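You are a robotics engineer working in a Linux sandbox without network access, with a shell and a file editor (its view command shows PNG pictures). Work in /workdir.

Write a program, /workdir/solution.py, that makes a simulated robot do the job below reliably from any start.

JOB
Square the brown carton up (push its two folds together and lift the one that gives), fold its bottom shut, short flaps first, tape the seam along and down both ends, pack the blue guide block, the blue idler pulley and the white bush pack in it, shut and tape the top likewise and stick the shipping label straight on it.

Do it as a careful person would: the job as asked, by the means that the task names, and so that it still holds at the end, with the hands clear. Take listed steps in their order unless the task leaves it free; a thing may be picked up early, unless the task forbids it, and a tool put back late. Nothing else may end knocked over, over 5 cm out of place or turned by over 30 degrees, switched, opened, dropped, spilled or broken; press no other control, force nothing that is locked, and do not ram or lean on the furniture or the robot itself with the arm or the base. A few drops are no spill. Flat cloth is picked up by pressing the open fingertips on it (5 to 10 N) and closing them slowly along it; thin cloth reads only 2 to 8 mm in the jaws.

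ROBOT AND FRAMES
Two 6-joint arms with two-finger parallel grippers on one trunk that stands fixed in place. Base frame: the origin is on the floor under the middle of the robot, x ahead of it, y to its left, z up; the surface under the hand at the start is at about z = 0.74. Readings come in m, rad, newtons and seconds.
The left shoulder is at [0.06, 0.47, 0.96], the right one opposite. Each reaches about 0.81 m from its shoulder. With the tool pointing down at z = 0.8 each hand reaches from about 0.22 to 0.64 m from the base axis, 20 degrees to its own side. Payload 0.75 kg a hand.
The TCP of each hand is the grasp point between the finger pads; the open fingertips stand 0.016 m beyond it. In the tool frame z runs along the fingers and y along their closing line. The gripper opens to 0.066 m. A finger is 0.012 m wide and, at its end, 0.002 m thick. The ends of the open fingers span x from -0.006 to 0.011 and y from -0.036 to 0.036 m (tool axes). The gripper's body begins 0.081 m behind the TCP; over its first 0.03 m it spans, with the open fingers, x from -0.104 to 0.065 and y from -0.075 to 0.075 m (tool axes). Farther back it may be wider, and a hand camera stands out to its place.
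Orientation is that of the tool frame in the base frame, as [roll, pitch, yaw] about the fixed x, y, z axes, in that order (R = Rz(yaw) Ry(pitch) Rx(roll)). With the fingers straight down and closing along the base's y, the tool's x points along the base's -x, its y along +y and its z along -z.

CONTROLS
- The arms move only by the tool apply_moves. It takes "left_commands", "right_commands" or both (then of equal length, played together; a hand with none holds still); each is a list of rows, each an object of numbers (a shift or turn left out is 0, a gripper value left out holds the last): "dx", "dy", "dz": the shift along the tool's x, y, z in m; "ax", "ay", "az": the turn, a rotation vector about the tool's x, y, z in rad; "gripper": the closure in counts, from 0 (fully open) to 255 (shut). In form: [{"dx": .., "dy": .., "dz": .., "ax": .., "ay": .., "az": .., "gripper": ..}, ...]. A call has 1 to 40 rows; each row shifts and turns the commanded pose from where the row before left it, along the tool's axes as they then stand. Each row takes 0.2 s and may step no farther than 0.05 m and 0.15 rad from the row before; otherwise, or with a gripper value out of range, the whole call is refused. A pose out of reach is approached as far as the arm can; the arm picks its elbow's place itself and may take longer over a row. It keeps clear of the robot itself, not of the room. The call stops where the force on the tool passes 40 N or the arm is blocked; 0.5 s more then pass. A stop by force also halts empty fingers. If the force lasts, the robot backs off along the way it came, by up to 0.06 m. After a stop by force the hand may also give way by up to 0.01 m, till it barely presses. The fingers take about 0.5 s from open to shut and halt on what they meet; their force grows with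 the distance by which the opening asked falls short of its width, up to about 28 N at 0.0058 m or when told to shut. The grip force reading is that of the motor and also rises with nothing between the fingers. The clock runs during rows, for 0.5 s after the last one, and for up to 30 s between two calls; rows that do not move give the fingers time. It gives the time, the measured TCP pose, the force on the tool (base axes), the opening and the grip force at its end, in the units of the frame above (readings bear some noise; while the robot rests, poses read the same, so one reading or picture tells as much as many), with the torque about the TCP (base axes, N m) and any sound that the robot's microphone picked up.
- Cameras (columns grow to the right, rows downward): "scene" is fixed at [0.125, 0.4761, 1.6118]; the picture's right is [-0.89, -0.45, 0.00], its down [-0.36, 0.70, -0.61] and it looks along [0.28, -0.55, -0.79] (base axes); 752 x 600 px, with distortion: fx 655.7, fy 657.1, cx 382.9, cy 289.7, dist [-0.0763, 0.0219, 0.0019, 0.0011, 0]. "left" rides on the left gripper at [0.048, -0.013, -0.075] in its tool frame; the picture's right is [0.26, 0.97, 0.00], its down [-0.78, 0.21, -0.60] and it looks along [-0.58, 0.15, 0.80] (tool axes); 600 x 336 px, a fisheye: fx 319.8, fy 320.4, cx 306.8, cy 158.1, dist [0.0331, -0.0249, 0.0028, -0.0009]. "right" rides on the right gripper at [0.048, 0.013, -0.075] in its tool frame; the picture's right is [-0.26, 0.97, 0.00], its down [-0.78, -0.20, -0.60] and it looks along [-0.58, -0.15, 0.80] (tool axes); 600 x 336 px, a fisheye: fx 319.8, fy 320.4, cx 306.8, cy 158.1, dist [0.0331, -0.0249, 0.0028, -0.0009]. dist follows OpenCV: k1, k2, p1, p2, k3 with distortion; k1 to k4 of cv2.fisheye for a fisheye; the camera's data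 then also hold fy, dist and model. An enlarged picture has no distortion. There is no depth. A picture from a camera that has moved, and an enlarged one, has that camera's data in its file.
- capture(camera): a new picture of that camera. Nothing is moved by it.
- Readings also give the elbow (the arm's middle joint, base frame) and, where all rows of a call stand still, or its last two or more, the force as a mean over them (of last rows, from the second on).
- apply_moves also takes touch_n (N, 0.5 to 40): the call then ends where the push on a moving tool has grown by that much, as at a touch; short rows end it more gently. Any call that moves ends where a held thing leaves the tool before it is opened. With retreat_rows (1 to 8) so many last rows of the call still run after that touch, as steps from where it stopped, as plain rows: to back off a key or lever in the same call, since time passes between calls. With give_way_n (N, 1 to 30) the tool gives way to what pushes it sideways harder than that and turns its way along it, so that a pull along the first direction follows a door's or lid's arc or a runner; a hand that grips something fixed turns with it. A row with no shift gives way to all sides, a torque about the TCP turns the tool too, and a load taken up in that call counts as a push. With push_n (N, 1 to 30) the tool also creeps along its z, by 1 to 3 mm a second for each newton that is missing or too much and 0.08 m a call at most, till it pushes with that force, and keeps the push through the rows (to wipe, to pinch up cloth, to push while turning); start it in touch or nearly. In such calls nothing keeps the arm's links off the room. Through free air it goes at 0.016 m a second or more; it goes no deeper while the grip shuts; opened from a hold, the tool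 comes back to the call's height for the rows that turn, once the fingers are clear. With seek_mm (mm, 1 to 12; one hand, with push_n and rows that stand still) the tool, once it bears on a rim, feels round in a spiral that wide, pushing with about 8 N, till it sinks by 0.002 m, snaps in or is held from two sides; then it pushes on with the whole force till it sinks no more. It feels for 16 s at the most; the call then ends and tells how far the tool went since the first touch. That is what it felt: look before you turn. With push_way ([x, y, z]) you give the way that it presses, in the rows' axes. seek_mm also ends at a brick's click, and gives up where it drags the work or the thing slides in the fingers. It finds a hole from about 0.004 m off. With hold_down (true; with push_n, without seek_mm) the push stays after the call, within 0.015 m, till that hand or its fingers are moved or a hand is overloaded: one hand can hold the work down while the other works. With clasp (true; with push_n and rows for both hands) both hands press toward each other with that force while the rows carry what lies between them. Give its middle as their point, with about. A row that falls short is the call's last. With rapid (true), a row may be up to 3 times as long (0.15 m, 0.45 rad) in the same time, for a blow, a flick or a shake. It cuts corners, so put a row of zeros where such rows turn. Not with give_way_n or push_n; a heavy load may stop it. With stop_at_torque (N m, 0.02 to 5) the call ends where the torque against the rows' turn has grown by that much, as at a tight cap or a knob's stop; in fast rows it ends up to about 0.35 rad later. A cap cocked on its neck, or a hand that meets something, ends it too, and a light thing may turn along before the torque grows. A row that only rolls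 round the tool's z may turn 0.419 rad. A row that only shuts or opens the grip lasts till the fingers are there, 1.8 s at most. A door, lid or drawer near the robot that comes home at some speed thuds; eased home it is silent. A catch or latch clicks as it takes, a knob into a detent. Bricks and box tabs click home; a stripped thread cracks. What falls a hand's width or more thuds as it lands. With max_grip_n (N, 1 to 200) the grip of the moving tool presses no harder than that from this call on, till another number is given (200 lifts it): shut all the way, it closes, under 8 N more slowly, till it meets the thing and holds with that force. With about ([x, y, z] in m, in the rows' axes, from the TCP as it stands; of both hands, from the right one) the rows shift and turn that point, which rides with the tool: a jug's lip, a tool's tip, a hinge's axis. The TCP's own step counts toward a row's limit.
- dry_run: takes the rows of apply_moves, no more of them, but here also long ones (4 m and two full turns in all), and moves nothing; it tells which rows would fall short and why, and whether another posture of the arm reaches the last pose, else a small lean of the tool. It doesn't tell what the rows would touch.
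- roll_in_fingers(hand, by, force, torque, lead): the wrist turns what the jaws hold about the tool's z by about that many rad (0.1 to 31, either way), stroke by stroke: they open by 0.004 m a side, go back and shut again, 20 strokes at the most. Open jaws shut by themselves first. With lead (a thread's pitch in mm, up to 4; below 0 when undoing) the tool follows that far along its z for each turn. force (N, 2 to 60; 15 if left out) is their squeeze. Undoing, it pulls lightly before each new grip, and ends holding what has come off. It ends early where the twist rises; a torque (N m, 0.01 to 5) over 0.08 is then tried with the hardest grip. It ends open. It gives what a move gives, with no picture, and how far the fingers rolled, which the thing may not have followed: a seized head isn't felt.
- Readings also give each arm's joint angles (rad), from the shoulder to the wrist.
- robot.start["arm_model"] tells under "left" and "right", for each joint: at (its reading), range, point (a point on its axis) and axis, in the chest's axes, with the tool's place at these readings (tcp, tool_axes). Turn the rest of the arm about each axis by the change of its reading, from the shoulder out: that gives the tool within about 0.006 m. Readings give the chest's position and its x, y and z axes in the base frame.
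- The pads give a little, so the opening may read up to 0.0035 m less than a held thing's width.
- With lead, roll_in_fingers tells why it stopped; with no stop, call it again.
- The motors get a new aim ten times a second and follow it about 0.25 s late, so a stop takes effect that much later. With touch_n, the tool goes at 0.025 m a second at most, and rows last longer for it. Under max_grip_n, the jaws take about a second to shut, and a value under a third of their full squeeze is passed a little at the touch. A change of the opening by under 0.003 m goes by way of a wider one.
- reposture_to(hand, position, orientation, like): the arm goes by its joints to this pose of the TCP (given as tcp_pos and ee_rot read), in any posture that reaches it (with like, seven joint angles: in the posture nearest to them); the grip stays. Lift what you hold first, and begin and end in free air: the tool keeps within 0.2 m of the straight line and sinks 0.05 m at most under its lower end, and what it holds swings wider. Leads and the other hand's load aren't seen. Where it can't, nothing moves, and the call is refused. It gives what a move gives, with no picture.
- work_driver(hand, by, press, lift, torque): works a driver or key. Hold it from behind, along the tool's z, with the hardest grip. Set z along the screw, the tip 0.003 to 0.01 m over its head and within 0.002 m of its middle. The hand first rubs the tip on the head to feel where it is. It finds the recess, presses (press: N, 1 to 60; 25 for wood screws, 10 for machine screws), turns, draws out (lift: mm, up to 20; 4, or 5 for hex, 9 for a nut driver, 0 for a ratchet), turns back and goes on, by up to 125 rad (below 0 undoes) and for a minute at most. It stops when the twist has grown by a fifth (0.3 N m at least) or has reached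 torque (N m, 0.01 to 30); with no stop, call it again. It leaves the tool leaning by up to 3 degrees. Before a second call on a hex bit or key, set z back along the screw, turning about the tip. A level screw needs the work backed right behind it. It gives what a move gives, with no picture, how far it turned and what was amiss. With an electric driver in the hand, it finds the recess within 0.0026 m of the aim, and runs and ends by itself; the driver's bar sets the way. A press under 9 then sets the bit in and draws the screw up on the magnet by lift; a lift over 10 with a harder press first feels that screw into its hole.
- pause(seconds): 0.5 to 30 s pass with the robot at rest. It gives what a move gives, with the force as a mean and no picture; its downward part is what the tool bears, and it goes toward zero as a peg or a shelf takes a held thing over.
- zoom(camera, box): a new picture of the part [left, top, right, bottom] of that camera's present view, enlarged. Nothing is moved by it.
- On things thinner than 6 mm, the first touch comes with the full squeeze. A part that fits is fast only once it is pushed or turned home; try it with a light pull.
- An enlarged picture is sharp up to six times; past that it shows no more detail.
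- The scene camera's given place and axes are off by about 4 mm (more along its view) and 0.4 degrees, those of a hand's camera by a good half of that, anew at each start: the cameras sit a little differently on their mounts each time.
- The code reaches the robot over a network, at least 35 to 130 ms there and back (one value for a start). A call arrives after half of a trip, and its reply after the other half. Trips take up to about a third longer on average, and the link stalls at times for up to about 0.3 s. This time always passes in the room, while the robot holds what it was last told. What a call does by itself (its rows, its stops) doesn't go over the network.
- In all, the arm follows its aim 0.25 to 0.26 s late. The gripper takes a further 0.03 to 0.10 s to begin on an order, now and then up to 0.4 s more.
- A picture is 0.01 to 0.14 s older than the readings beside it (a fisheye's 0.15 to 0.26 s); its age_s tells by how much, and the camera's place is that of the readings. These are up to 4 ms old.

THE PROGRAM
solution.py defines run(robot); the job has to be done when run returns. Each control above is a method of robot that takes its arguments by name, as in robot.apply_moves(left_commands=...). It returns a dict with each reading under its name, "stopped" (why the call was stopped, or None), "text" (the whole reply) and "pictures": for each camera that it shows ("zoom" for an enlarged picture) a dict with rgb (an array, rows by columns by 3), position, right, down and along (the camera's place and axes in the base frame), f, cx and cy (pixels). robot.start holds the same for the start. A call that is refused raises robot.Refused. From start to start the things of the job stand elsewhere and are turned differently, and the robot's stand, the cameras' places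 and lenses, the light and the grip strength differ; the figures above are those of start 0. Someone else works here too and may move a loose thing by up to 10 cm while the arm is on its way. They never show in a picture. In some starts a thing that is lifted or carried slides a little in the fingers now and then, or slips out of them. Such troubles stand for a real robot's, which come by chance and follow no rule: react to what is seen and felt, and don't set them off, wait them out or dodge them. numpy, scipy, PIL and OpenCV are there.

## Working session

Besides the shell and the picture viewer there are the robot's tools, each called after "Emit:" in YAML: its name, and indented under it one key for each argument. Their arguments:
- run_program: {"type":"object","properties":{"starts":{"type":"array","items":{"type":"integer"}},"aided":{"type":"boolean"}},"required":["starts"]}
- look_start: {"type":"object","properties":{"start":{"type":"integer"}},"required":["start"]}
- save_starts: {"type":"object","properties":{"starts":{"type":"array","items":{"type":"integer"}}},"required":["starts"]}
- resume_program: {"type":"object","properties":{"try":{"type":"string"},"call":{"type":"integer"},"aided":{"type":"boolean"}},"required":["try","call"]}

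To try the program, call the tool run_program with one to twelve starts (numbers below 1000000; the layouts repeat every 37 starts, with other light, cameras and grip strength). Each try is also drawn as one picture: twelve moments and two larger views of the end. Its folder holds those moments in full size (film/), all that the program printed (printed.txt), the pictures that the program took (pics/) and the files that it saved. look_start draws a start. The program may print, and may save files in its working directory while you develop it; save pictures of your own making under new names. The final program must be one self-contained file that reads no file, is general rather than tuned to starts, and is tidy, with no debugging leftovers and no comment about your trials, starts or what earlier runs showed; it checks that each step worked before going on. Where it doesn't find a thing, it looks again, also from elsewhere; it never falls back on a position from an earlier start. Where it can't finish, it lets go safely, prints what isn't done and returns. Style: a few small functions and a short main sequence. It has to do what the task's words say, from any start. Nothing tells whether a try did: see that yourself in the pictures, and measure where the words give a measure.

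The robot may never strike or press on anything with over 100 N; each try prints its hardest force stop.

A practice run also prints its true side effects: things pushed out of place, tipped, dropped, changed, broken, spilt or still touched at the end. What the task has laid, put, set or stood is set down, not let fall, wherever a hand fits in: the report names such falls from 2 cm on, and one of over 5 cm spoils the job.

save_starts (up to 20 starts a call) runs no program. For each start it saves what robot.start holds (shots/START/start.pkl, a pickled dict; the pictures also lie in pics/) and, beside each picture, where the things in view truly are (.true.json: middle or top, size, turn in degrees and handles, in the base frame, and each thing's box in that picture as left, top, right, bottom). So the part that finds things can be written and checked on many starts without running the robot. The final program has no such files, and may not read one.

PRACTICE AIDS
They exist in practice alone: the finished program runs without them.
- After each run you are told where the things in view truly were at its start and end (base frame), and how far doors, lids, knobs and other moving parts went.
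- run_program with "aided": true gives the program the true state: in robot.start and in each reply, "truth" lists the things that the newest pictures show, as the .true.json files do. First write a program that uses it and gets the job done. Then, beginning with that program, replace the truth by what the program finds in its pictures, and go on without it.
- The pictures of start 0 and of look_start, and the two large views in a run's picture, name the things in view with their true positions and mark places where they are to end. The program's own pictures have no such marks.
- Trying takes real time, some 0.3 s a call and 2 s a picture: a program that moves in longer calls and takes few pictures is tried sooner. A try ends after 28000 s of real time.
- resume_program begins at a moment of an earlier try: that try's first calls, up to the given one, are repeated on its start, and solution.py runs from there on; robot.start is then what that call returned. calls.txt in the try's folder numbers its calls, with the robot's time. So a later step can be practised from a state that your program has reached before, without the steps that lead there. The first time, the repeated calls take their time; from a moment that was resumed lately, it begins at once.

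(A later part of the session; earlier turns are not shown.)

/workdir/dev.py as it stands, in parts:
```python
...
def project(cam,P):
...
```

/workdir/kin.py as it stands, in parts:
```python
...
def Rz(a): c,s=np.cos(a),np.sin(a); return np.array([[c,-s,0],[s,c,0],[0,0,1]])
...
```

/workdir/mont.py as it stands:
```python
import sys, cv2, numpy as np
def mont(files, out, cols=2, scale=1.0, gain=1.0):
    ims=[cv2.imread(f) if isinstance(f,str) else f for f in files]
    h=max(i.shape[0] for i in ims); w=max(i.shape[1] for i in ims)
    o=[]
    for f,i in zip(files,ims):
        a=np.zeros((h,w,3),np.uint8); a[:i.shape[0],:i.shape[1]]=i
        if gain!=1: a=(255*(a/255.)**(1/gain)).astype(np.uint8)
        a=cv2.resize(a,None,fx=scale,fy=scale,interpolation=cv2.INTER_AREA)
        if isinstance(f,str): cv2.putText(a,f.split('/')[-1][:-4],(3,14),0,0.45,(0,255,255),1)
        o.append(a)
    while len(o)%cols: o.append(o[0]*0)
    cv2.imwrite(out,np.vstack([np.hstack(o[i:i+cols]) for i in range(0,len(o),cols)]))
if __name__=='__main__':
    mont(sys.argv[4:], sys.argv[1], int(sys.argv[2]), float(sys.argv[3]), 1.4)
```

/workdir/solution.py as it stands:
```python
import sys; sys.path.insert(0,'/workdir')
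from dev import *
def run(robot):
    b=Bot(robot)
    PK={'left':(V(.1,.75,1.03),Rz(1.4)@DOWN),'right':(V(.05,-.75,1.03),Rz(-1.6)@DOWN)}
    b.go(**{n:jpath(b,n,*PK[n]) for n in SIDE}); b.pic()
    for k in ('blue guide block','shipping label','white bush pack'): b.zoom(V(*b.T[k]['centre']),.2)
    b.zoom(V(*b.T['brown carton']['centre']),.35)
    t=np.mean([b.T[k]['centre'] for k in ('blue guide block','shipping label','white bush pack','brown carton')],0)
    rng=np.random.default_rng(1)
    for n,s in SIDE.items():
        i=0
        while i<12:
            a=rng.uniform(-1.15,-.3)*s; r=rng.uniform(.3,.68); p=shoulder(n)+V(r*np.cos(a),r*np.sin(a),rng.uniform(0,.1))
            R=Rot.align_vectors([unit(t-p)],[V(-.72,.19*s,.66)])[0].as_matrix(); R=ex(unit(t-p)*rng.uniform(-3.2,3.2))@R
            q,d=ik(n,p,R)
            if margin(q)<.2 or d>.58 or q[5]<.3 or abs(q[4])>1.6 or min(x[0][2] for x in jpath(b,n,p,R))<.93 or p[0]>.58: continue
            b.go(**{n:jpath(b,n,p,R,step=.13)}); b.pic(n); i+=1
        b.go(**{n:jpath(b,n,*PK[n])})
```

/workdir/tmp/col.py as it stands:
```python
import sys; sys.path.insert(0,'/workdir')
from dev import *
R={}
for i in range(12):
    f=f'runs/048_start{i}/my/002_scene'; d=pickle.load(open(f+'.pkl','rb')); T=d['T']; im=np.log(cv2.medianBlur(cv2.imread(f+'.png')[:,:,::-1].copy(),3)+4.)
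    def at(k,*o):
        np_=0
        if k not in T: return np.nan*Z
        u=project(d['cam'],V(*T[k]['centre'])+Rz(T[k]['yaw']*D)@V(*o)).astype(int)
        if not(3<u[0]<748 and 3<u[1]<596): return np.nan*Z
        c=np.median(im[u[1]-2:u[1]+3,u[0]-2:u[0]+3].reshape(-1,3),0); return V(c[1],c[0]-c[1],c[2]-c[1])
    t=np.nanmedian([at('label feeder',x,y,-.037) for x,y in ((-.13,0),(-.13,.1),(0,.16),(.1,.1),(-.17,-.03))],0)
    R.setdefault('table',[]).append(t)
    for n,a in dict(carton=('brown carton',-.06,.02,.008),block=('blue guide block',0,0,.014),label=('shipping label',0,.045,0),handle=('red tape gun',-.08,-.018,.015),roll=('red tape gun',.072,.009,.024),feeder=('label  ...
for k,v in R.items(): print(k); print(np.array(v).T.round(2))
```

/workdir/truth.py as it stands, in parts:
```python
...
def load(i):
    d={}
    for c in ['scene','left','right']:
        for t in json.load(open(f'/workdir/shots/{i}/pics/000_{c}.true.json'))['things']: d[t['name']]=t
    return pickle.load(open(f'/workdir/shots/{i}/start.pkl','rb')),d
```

```bash
cd /workdir && sed -i "s/T=d\['T'\];/T=pickle.load(open(f'runs\/048_start{i}\/state.pkl','rb'))[2]['T'];/" tmp/col.py && python3 tmp/col.py; python3 - <<'E'
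import cv2,numpy as np,glob
from mont import mont
o=[]
for f in ['runs/028_start14/my/100_zoom.png','runs/047_start14/my/196_zoom.png','runs/048_start9/my/002_scene.png','runs/050_start6/my/037_right.png']:
    I=np.log(cv2.GaussianBlur(cv2.imread(f).astype('f4'),(0,0),1.5)+4); b,g,r=I.transpose(2,0,1)
    for x in ((g-b)-(r-g),): o.append(cv2.applyColorMap(np.clip(128+x*700,0,255).astype('u1'),cv2.COLORMAP_TURBO))
mont(o,'tmp/a.png',4,.55)
E
```

```text
table
[[ 3.95  3.97  4.01  3.97  4.01  4.13  4.04  3.95  4.01  3.89  3.89   nan]
 [ 0.32  0.38  0.34  0.27  0.24  0.4   0.31  0.33  0.32  0.25  0.33   nan]
 [-0.32 -0.28 -0.32 -0.26 -0.21 -0.41 -0.3  -0.34 -0.32 -0.25 -0.23   nan]]
carton
[[ 0.53  0.41  0.46  0.39  0.5   0.47  0.39  0.46  0.47  0.48  0.46   nan]
 [-0.06 -0.04 -0.07 -0.06 -0.06 -0.07 -0.05 -0.06 -0.02 -0.04 -0.07   nan]
 [-0.03 -0.07 -0.05 -0.02 -0.05 -0.01 -0.02 -0.02 -0.08 -0.06 -0.07   nan]]
block
[[ 0.43  0.36  0.37  0.32  0.36  0.32  0.36  0.43  0.46  0.4   0.37   nan]
 [-1.99 -1.57 -2.24 -1.52 -1.66 -1.66 -1.95 -1.82 -1.45 -1.77 -2.1    nan]
 [ 0.81  0.76  0.79  0.76  0.76  0.78  0.8   0.83  0.72  0.76  0.74   nan]]
label
[[ 0.98  0.91  1.19  0.19  0.99  1.12  0.81  1.18  1.15  1.04  1.1    nan]
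 [-0.26 -0.25 -0.28 -0.27 -0.23 -0.29 -0.25 -0.28 -0.24 -0.23 -0.27   nan]
 [ 0.28  0.22  0.26  0.3   0.25  0.3   0.28  0.26  0.22  0.25  0.24   nan]]
handle
[[-0.24 -0.33   nan -0.39   nan -0.41 -0.58 -0.29   nan -0.4    nan   nan]
 [ 0.79  0.76   nan  0.7    nan  0.81  0.8   0.68   nan  0.8    nan   nan]
 [ 0.19  0.17   nan  0.14   nan  0.17  0.13  0.2    nan  0.15   nan   nan]]
roll
[[ 0.33 -0.33   nan  0.19   nan  0.25  0.12  0.27 -0.45 -0.28   nan   nan]
 [ 0.14  0.57   nan  0.14   nan  0.13  0.14  0.16 -0.21  0.78   nan   nan]
 [-0.46 -0.02   nan -0.47   nan -0.5  -0.46 -0.27  0.23  0.13   nan   nan]]
feeder
[[-0.06 -0.04 -0.08 -0.06 -0.08 -0.14 -0.11 -0.08  0.   -0.04 -0.13   nan]
 [-0.32 -0.28 -0.36 -0.09 -0.3  -0.29 -0.27 -0.33 -0.3  -0.3  -0.3    nan]
 [ 0.38  0.32  0.34  0.11  0.36  0.36  0.39  0.38  0.28  0.33  0.32   nan]]/workdir/tmp/col.py:12: RuntimeWarning: All-NaN slice encountered
  t=np.nanmedian([at('label feeder',x,y,-.037) for x,y in ((-.13,0),(-.13,.1),(0,.16),(.1,.1),(-.17,-.03))],0)
```

View /workdir/tmp/a.png

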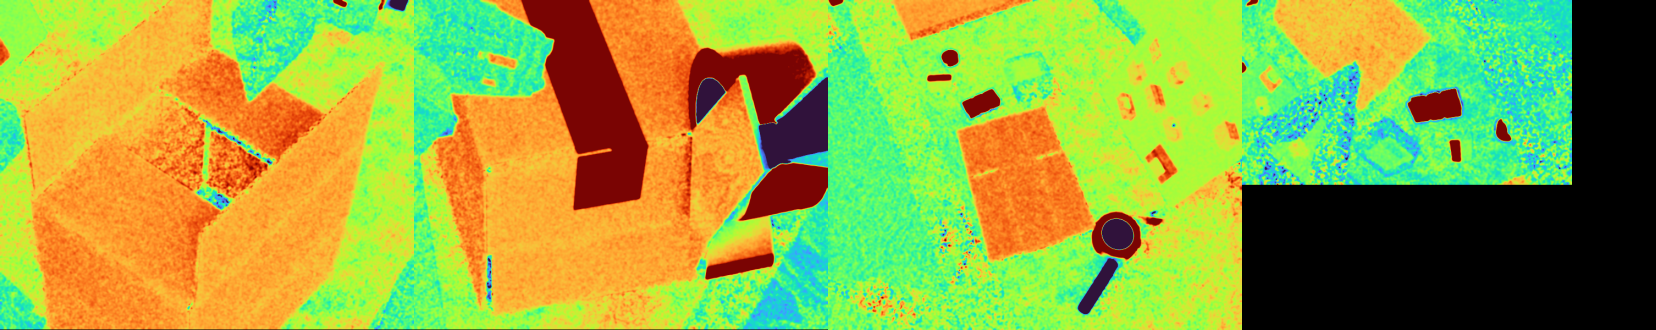

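```bash
cd /workdir; python3 - <<'E'
import cv2,numpy as np,glob
np.set_printoptions(precision=2,suppress=True,linewidth=200)
for pat in ['050_start6/my/*right','050_start6/my/*left','050_start7/my/*right','050_start0/my/*left','050_start6/my/00[2-6]*','04[0-7]_start14/my/*zoom']:
    o=[]
    for f in sorted(glob.glob(f'runs/{pat}.png'))[:14]:
        I=np.log(cv2.GaussianBlur(cv2.imread(f).astype('f4'),(0,0),2)+4); b,g,r=I.transpose(2,0,1); y=2*g-r-b; w=r-b
        m=(w>.35)&(w<1)&(abs(y)<.25); h=cv2.GaussianBlur(np.histogram(y[m],100,(-.25,.25))[0].astype('f4')[None],(0,0),2)[0]
        pk=[i for i in range(1,99) if h[i]>=h[i-1] and h[i]>h[i+1] and h[i]>.06*h.max()]; pk=np.array(pk)*.005-.2475
        t=m&(abs(y-pk[0])<.02); o.append([pk[0],pk[-1],np.median(w[t]),np.median(g[t]),np.percentile(g,99.7)-np.median(g[t])])
    print(pat); print(np.array(o).T)
E
```

```text
050_start6/my/*right
[[-0.04 -0.05 -0.03 -0.04 -0.04 -0.04 -0.04 -0.05 -0.03 -0.06 -0.05 -0.04]
 [ 0.06  0.06  0.06  0.06  0.06  0.06  0.06  0.06  0.06  0.06  0.07  0.06]
 [ 0.51  0.46  0.53  0.51  0.5   0.51  0.53  0.48  0.53  0.45  0.48  0.51]
 [ 4.37  4.48  4.43  4.45  4.41  4.43  4.36  4.47  4.41  4.49  4.48  4.45]
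 [ 1.15  0.93  0.99  1.09  1.02  1.1   1.08  0.95  0.98  1.05  1.06  0.96]]
050_start6/my/*left
[[-0.02 -0.02 -0.02 -0.02 -0.03 -0.03 -0.02 -0.02 -0.02 -0.02 -0.02 -0.02]
 [ 0.06  0.06  0.06  0.06  0.06  0.06  0.06  0.06  0.06  0.06  0.06  0.06]
 [ 0.55  0.55  0.55  0.55  0.51  0.54  0.56  0.55  0.55  0.55  0.54  0.55]
 [ 4.26  4.18  4.26  4.23  4.3   4.16  4.16  4.17  4.25  4.14  4.32  4.31]
 [ 1.14  1.13  1.06  1.1   1.17  1.17  1.07  1.13  1.06  1.16  1.07  1.04]]
050_start7/my/*right
[[-0.01 -0.   -0.01 -0.01 -0.    0.   -0.01 -0.02  0.01 -0.   -0.02 -0.02]
 [ 0.1   0.1   0.1   0.1   0.1   0.1   0.1   0.1   0.1   0.1   0.1   0.1 ]
 [ 0.48  0.51  0.48  0.48  0.51  0.52  0.49  0.46  0.55  0.51  0.45  0.43]
 [ 4.5   4.36  4.48  4.48  4.46  4.49  4.49  4.47  4.38  4.43  4.57  4.62]
 [ 1.02  1.09  1.03  1.06  1.06  1.02  1.01  0.97  1.11  1.08  0.92  0.93]]
050_start0/my/*left
[[-0.01 -0.02 -0.02 -0.02 -0.02 -0.02 -0.01 -0.01 -0.01 -0.01 -0.02 -0.02]
 [ 0.07  0.07  0.07  0.07  0.07  0.07  0.07  0.07  0.07  0.07  0.07  0.07]
 [ 0.64  0.64  0.63  0.63  0.62  0.62  0.64  0.64  0.65  0.65  0.61  0.63]
 [ 4.03  3.96  3.93  3.97  3.9   4.07  4.01  4.    4.    4.04  3.99  3.86]
 [ 1.17  1.19  1.21  1.14  1.19  1.18  1.13  1.18  1.14  1.2   1.16  1.28]]
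050_start6/my/00[2-6]*
[[-0.04 -0.05 -0.04 -0.05 -0.05]
 [ 0.05  0.05 -0.04 -0.05  0.05]
 [ 0.61  0.55  0.58  0.56  0.57]
 [ 3.97  4.08  4.04  4.08  4.01]
 [ 1.14  1.11  1.16  1.1   0.48]]
04[0-7]_start14/my/*zoom
[[ 0.01  0.01 -0.07  0.01  0.    0.01  0.    0.    0.01  0.    0.01  0.   -0.   -0.  ]
 [ 0.09  0.09  0.09  0.09  0.09  0.09  0.09  0.09  0.09  0.09  0.09  0.09  0.09  0.09]
 [ 0.77  0.76  0.56  0.76  0.75  0.76  0.75  0.75  0.75  0.75  0.76  0.75  0.74  0.74]
 [ 3.83  3.87  4.58  3.86  3.9   3.88  3.92  3.92  3.92  3.93  3.9   3.93  4.31  4.32]
 [ 1.18  1.31  0.36  1.37  1.48  1.02  1.12  1.05  1.05  1.04  1.14  1.06  1.06  0.89]]
```

```bash
cd /workdir && df -h . | tail -1; du -sh runs; python3 - <<'E'
import sys; sys.path.insert(0,'/workdir')
from dev import *
from mont import mont
ims=[]
for f,z in (('runs/050_start0/my/006_zoom',.747),('runs/048_start4/my/002_scene',.751)):
    d=pickle.load(open(f+'.pkl','rb')); t=d['T']['brown carton']; S=2000
    a=np.arange(-.225,.225,1/S); b=np.arange(.155,-.155,-1/S); A,B=np.meshgrid(a,b)
    P=np.stack([A+.085,B,0*A],-1)@Rz(t['yaw']*D).T+(*t['centre'][:2],z); u=project(d['cam'],P).astype('f4')
    ims.append(cv2.remap(cv2.imread(f+'.png'),u[...,0],u[...,1],cv2.INTER_CUBIC))
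mont(ims,'tmp/a.png',2,1,1.5)
E
```

```text
/dev/vda        252G  2.2G   80G   3% /
505M	runs
```

View /workdir/tmp/a.png

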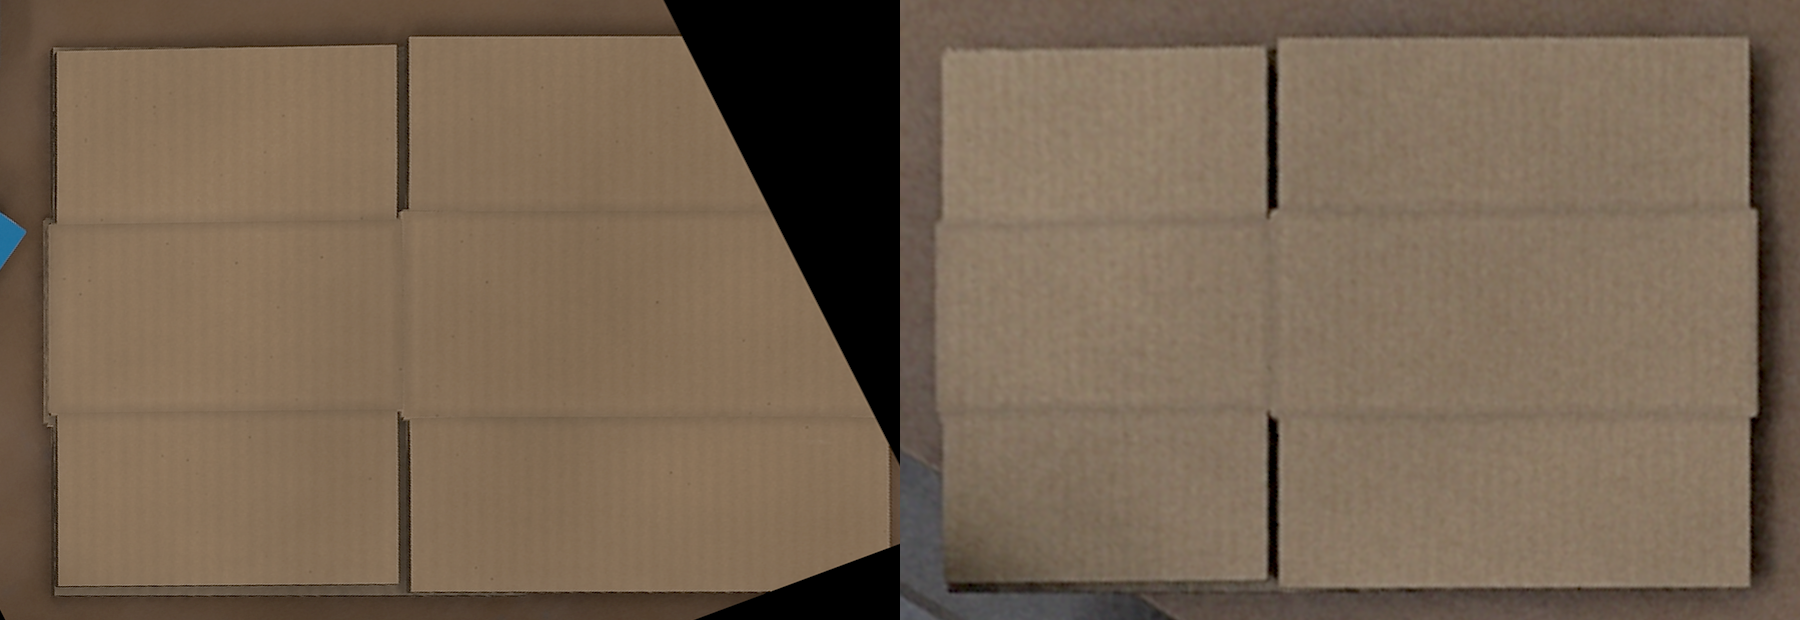

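```bash
mkdir -p /workdir/src && cd /workdir && cat > src/a_core.py <<'E'
"""Erect, tape, pack, close and label a carton with two soft arms.

Lengths are in metres, forces in newtons, joint angles in radians and all other
angles in degrees. The arms are springs, so a force is exerted by aiming beyond
the point of contact by as much as the joints give under that force.
"""
import itertools
from typing import NamedTuple

import cv2
import numpy as np
from scipy.ndimage import map_coordinates
from scipy.optimize import least_squares
from scipy.spatial.transform import Rotation


class Failed(Exception):
    """A step cannot be finished."""


# ------------------------------------------------------------------ geometry

X, Y, Z = np.eye(3)
ZERO = np.zeros(3)
TABLE = 0.74


def vec(*numbers):
    return np.array(numbers, float)


def norm(v):
    return np.linalg.norm(v, axis=-1)


def unit(v):
    return v / norm(v)[..., None]


def sin(angle):
    return np.sin(np.radians(angle))


def cos(angle):
    return np.cos(np.radians(angle))


def wrap(angle, period=360):
    return (angle + period / 2) % period - period / 2


def bearing(v):
    return np.degrees(np.arctan2(v[1], v[0]))


def rotation(vector):
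    return cv2.Rodrigues(np.asarray(vector, float))[0]


def rotation_vector(matrix):
    return Rotation.from_matrix(matrix).as_rotvec()


def turn(axis, angle):
    return rotation(axis * np.radians(angle))


def pointing(heading, dip, roll=0):
    """Tool axes with the fingers dipped below a heading; at roll 0 the camera is underneath."""
    return turn(Z, heading) @ turn(Y, 90 + dip) @ turn(Z, roll)


def cuboid(xs, ys, zs):
    return np.array(list(itertools.product(xs, ys, zs)), float)


def cylinder(x, y, radius, zs):
    return np.array([(x + radius * cos(a), y + radius * sin(a), z) for a in range(0, 360, 18) for z in zs])


class Place(NamedTuple):
    """A frame that stands on the table."""
    x: float
    y: float
    yaw: float

    @property
    def axes(self):
        return turn(Z, self.yaw)

    def at(self, x=0.0, y=0.0, z=0.0):
        return self.to_world(vec(x, y, z))

    def to_world(self, points):
        return points @ self.axes.T + (self.x, self.y, TABLE)

    def to_local(self, points):
        return (points - (self.x, self.y, TABLE)) @ self.axes

    def towards(self, other, share):
        return Place(*(self + share * vec(other.x - self.x, other.y - self.y, wrap(other.yaw - self.yaw))))


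# ------------------------------------------------------------------ the arms

UPPER_ARM, ELBOW_CRANK, FOREARM, HAND = np.hypot(0.3, 0.06), np.arctan2(0.06, 0.3), 0.3, 0.2158
TIP_BEYOND_TCP = 0.016
JOINT_LOW = vec(-3.054, -1.815, 0.035, -3.054, -1.832, -3.054)
JOINT_HIGH = vec(3.054, 1.221, 3.106, 3.054, 2.199, 3.054)
STIFFNESS = vec(78, 265, 200, 100, 250, 10.4)
FRICTION = vec(0.002, 0.011, 0.007, 0.003, 0.003, 0.003)
SAG = vec(0, 0.007, 0.005, 0, 0, 0)
OPEN, SHUT = 0.066, 0.0
FAST, SLOW, CREEP = 0.18, 0.07, 0.035
ROW_TIME, ROW_SHIFT, ROW_TURN, ROWS_PER_CALL = 0.2, 0.048, 0.145, 40


class Pose(NamedTuple):
    """A waypoint: fingertips, tool axes, jaw opening, the force and moment to exert, and the speed."""
    tip: np.ndarray
    axes: np.ndarray
    gap: float = None
    push: np.ndarray = ZERO
    twist: np.ndarray = ZERO
    speed: float = FAST

    def but(self, shift=ZERO, **changes):
        return self._replace(tip=self.tip + shift, **changes)

    def slack(self, shift=ZERO, **changes):
        return self.but(shift, push=ZERO, twist=ZERO, **changes)

    def backed(self, distance, **changes):
        return self.slack(-distance * self.axes[:, 2], **changes)

    def towards(self, goal, share):
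        swing = rotation(share * rotation_vector(self.axes.T @ goal.axes))
        return Pose(self.tip + share * (goal.tip - self.tip), self.axes @ swing,
                    self.gap if goal.gap is None else goal.gap,
                    self.push + share * (goal.push - self.push), self.twist + share * (goal.twist - self.twist))

    def rows_to(self, goal):
        way = max(norm(goal.tip - self.tip), 0.25 * norm(rotation_vector(self.axes.T @ goal.axes)),
                  0.002 * norm(goal.push - self.push))
        return int(way / goal.speed / ROW_TIME) + (1 if goal.gap in (None, self.gap) else 2)


class Arm:
    """Kinematics of one arm, its latest readings and what it was last told."""

    def __init__(self, name, side, reply):
        self.name, self.side = name, side
        self.shoulder = vec(0.06, 0.47 * side, 0.96)
        self.joint_error = np.zeros(6)
        self.camera_error = ZERO
        self.sent_gap = OPEN
        self.read(reply)
        self.forget_aim()

    def read(self, reply):
        mirror = vec(-self.side, 1, 1, -self.side, 1, -self.side)
        self.read_joints = mirror * np.delete(reply[self.name + "_joint angles"], 2)
        self.read_tcp = np.array(reply[self.name + "_tcp_pos"])
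        self.read_axes = Rotation.from_euler("xyz", reply[self.name + "_ee_rot"]).as_matrix()
        self.gap = reply[self.name + "_opening"]
        self.force = np.array(reply[self.name + "_force"])

    @property
    def joints(self):
        return self.read_joints + self.joint_error

    @property
    def pose(self):
        return self.forward(self.joints)

    def forget_aim(self):
        """After a stop the robot aims at where it stands."""
        self.sent_tcp, self.sent_axes, self.sent_joints = self.read_tcp, self.read_axes, self.read_joints
        self.drag = np.zeros(6)
        self.aim_here()

    def aim_here(self):
        self.aim, self.aim_joints, self.trim = self.pose.but(gap=self.sent_gap), self.joints, ZERO

    def skeleton(self, joints):
        """Shoulder, elbow, wrist and fingertips, and the tool axes."""
        upper = rotation(Z * joints[0]) @ rotation(Y * joints[1])
        fore = upper @ rotation(Y * joints[2])
        axes = fore @ rotation(Z * joints[3]) @ rotation(Y * joints[4]) @ rotation(Z * joints[5])
        links = [self.shoulder, upper @ (0.06, 0, 0.3), FOREARM * fore[:, 2], HAND * axes[:, 2]]
        return np.cumsum(links, axis=0), axes

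    def forward(self, joints):
        points, axes = self.skeleton(joints)
        return Pose(points[3], axes)

    def postures(self, pose):
        """Joint angles for the pose with the wrist either way round; none where it is too far."""
        wrist = pose.tip - HAND * pose.axes[:, 2] - self.shoulder
        span = norm(wrist)
        if span > UPPER_ARM + FOREARM - 0.002:
            return []
        waist = np.arctan2(wrist[1], wrist[0])
        lean = (np.arctan2(norm(wrist[:2]), wrist[2]) - ELBOW_CRANK
                - np.arccos((UPPER_ARM ** 2 + span ** 2 - FOREARM ** 2) / (2 * UPPER_ARM * span)))
        elbow = np.pi + ELBOW_CRANK - np.arccos((UPPER_ARM ** 2 + FOREARM ** 2 - span ** 2) / (2 * UPPER_ARM * FOREARM))
        rest = (rotation(Z * waist) @ rotation(Y * (lean + elbow))).T @ pose.axes
        twist, spin = np.arctan2(rest[1, 2], rest[0, 2]), np.arctan2(rest[2, 1], -rest[2, 0])
        bend = np.arccos(np.clip(rest[2, 2], -1, 1))
        return [vec(waist, lean, elbow, twist, bend, spin),
                vec(waist, lean, elbow, wrap(twist + np.pi, 2 * np.pi), -bend, wrap(spin + np.pi, 2 * np.pi))]

    def inverse(self, pose, near):
        options = [near + wrap(joints - near, 2 * np.pi) for joints in self.postures(pose)]
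        return min(options, key=lambda joints: np.abs(joints - near).sum(), default=None)

    def margin(self, joints):
        """How far the joints are from their limits."""
        if joints is None:
            return -1.0
        return min((joints - self.joint_error - JOINT_LOW).min(), (JOINT_HIGH - joints + self.joint_error).min())

    def posture_for(self, poses):
        """The posture at the first pose from which all the others are reached best, or None."""
        way = [a.towards(b, share) for a, b in zip(poses, poses[1:]) for share in (0.25, 0.5, 0.75, 1)]
        best, best_score = None, -np.inf
        for first in self.postures(poses[0]):
            joints, margin = first, self.margin(first)
            for pose in way:
                if margin > 0:
                    joints = self.inverse(pose, joints)
                    margin = min(margin, self.margin(joints))
            score = min(margin, 0.3) - 0.01 * np.abs(first - self.aim_joints).sum()
            if margin > 0.03 and score > best_score:
                best, best_score = first, score
        return best

    def reaches(self, *poses):
        return self.posture_for(poses) is not None

    def radial(self, point, dip, swing=0, roll=0):
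        """Tool axes that point away from the shoulder, the way in which the arm is stiffest."""
        return pointing(bearing(point - self.shoulder) + swing, dip, roll)

    def give(self, joints, pose):
        """How far the joints give when the tool exerts the pose's force and moment."""
        (shoulder, elbow, wrist, tip), axes = self.skeleton(joints)
        hinge, fore = rotation(Z * joints[0]) @ Y, unit(wrist - elbow)
        spindles = np.array([Z, hinge, hinge, fore, rotation(fore * joints[3]) @ hinge, axes[:, 2]])
        levers = tip - np.array([shoulder, shoulder, elbow, wrist, wrist, wrist])
        return np.sum(spindles * (np.cross(levers, pose.push) + pose.twist), axis=1) / STIFFNESS

    def order(self, pose, joints=None):
        """Take the pose as the next aim; give the joint readings and the opening to ask for."""
        if joints is None:
            joints = self.inverse(pose.but(self.trim), self.aim_joints)
        if self.margin(joints) < -0.02:
            raise Failed(f"the {self.name} hand cannot reach {pose.tip.round(3)}")
        self.drag = np.clip(self.drag + (joints - self.aim_joints) / 0.004, -1, 1)
        self.aim, self.aim_joints = pose, joints
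        asked = joints - self.joint_error - SAG + FRICTION * self.drag + self.give(joints, pose)
        return np.clip(asked, JOINT_LOW + 0.005, JOINT_HIGH - 0.005), pose.gap

    def rows_needed(self, joints):
        pose = self.forward(joints).backed(TIP_BEYOND_TCP)
        swing = norm(rotation_vector(self.sent_axes.T @ pose.axes))
        return int(max(norm(pose.tip - self.sent_tcp) / ROW_SHIFT, swing / ROW_TURN,
                       np.abs(joints - self.sent_joints).max() / 0.25)) + 1

    def row(self, joints, gap):
        """The row of apply_moves that takes the commanded pose on to these joint readings."""
        pose = self.forward(joints).backed(TIP_BEYOND_TCP)
        step = np.r_[self.sent_axes.T @ (pose.tip - self.sent_tcp), rotation_vector(self.sent_axes.T @ pose.axes)]
        row = dict(zip(("dx", "dy", "dz", "ax", "ay", "az"), step.round(7).tolist()))
        if gap != self.sent_gap:
            row["gripper"] = float(255 * (1 - gap / OPEN))
        self.sent_tcp, self.sent_axes, self.sent_joints, self.sent_gap = pose.tip, pose.axes, joints, gap
        return row

    def raised(self, joints, height):
        while self.forward(joints).tip[2] < height and joints[1] > -1.5:
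            joints = joints - vec(0, 0.01, 0, 0, 0, 0)
        return joints

    def orders_to(self, poses, over):
        """Swing joint by joint to the first pose, with the fingertips above a height on the way."""
        goal = self.posture_for(poses)
        if goal is None:
            raise Failed(f"the {self.name} hand cannot work at {poses[-1].tip.round(3)}")
        count = int(np.abs(goal - self.aim_joints).max() / 0.24) + 2
        way = [self.raised(joints, over) for joints in np.linspace(self.aim_joints, goal, count)] + [goal]
        gap = self.aim.gap if poses[0].gap is None else poses[0].gap
        self.trim = ZERO
        return [self.order(self.forward(joints).but(gap=gap), joints) for joints in way]


class Rig:
    """Both arms, moved together. A plan maps each arm that moves to its waypoints."""

    def __init__(self, robot):
        self.robot = robot
        self.left, self.right = self.arms = Arm("left", 1, robot.start), Arm("right", -1, robot.start)
        self.heard = ""

    def call(self, control, **arguments):
        reply = getattr(self.robot, control)(**arguments)
        if "left_tcp_pos" in reply:
            for arm in self.arms:
                arm.read(reply)
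        self.heard += str(reply.get("heard", ""))
        return reply

    def play(self, orders):
        """Send the arms' orders as rows; say whether they ran to the end."""
        rows = {arm: [] for arm in orders}
        for index in range(max(map(len, orders.values()))):
            now = {arm: (arm.sent_joints, *own[min(index, len(own) - 1)]) for arm, own in orders.items()}
            count = max(arm.rows_needed(joints) for arm, (_, joints, _) in now.items())
            for arm, (start, joints, gap) in now.items():
                rows[arm] += [arm.row(between, gap) for between in np.linspace(start, joints, count + 1)[1:]]
        for first in range(0, max(map(len, rows.values())), ROWS_PER_CALL):
            reply = self.call("apply_moves", **{arm.name + "_commands": own[first:first + ROWS_PER_CALL]
                                                for arm, own in rows.items()})
            if reply["stopped"]:
                for arm in self.arms:
                    arm.forget_aim()
                    arm.sent_gap = None
                return False
        for arm in orders:
            arm.aim_joints = arm.inverse(arm.forward(arm.aim_joints), arm.joints)
        return True

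    def move(self, plan):
        """Go in straight lines through the waypoints, the arms in step with each other."""
        orders = {arm: [] for arm in plan}
        for index in range(max(map(len, plan.values()))):
            legs = {arm: (arm.aim, poses[min(index, len(poses) - 1)]) for arm, poses in plan.items()}
            count = max(start.rows_to(goal) for start, goal in legs.values())
            for arm, (start, goal) in legs.items():
                orders[arm] += [arm.order(start.towards(goal, (row + 1) / count)) for row in range(count)]
        return self.play(orders)

    def travel(self, plan, over):
        """Go through the air to the first waypoints, in postures that suit the following ones."""
        if not self.play({arm: arm.orders_to(poses, over) for arm, poses in plan.items()}):
            raise Failed("an arm was stopped on its way")

    def perform(self, plan, over):
        self.travel(plan, over)
        return self.move({arm: poses[1:] for arm, poses in plan.items()})

    def settle(self, arm, tolerance=0.0015):
        """Trim away what the joints' friction leaves between the free tool and its aim."""
        for _ in range(3):
            miss = arm.aim.tip - arm.pose.tip
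            if norm(miss) < tolerance:
                break
            arm.trim = arm.trim + 0.8 * np.clip(miss, -0.015, 0.015)
            self.move({arm: [arm.aim]})

    def wait(self, seconds):
        self.call("pause", seconds=seconds)
E
cat > build.py <<'E'
"""build.py [final] | [run_dir step] [stop=step] [x=extra.py]: writes solution.py"""
import sys,glob,pickle
src='\n\n'.join(open(f).read() for f in sorted(glob.glob('/workdir/src/*.py')))
open('/workdir/sol.py','w').write(src)
a=[x for x in sys.argv[1:] if '=' not in x]; o=dict(x.split('=') for x in sys.argv[1:] if '=' in x)
if a!=['final']:
    if a:
        a[0]=glob.glob(f'/workdir/runs/{a[0]}*')[0] if not glob.glob(f'/workdir/runs/{a[0]}') else f'/workdir/runs/{a[0]}'
        f=sorted(glob.glob(f'{a[0]}/state/{a[1]}@*.pkl'))[0]; o['resume']=f; print('try',a[0].split('/')[-1],'call',int(f.split('@')[1][:-4]))
    if 'x' in o: src+='\n\n'+open(o['x']).read()
    src+=f'\n\nOPT={o!r}\n'+open('/workdir/hook.py').read()
open('/workdir/solution.py','w').write(src)
E
cat runs/047_start14/calls.txt | tail -5; ls runs/047_start14/pics; grep -l "out of reach" runs/*/printed.txt; grep -h "out of reach\|itself" runs/*/printed.txt | cut -c1-500 | head -4
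```

```text
192 342.7 s apply_moves
193 344.3 s apply_moves
194 346.3 s apply_moves
195 348.7 s apply_moves
196 348.9 s zoom
244_zoom.json
244_zoom.png
251_zoom.json
251_zoom.png
runs/007_start14/printed.txt
runs/021_start14/printed.txt
runs/023_start14/printed.txt
runs/024_start14/printed.txt
runs/035_start14/printed.txt
  ! call 10 None {'right hand out of reach, approached as far as the arm can': 'row 7 (row 7: joint 6 at its end (1 is at the shoulder); short by 0.001 m and 0.105 rad)'}
  ! call 14 None {'right hand out of reach, approached as far as the arm can': 'row 1 (row 1: joint 6 at its end (1 is at the shoulder); short by 0.001 m and 0.105 rad)'}
  ! call 27 None {'right hand out of reach, approached as far as the arm can': "row 5 (row 5: the arm would meet the robot's body; short by 0.006 m and 0.0 rad)"}
  ! call 90 None {'left hand out of reach, approached as far as the arm can': 'row 3 (row 3: the arm is stretched; short by 0.036 m and 0.0 rad)'}
```

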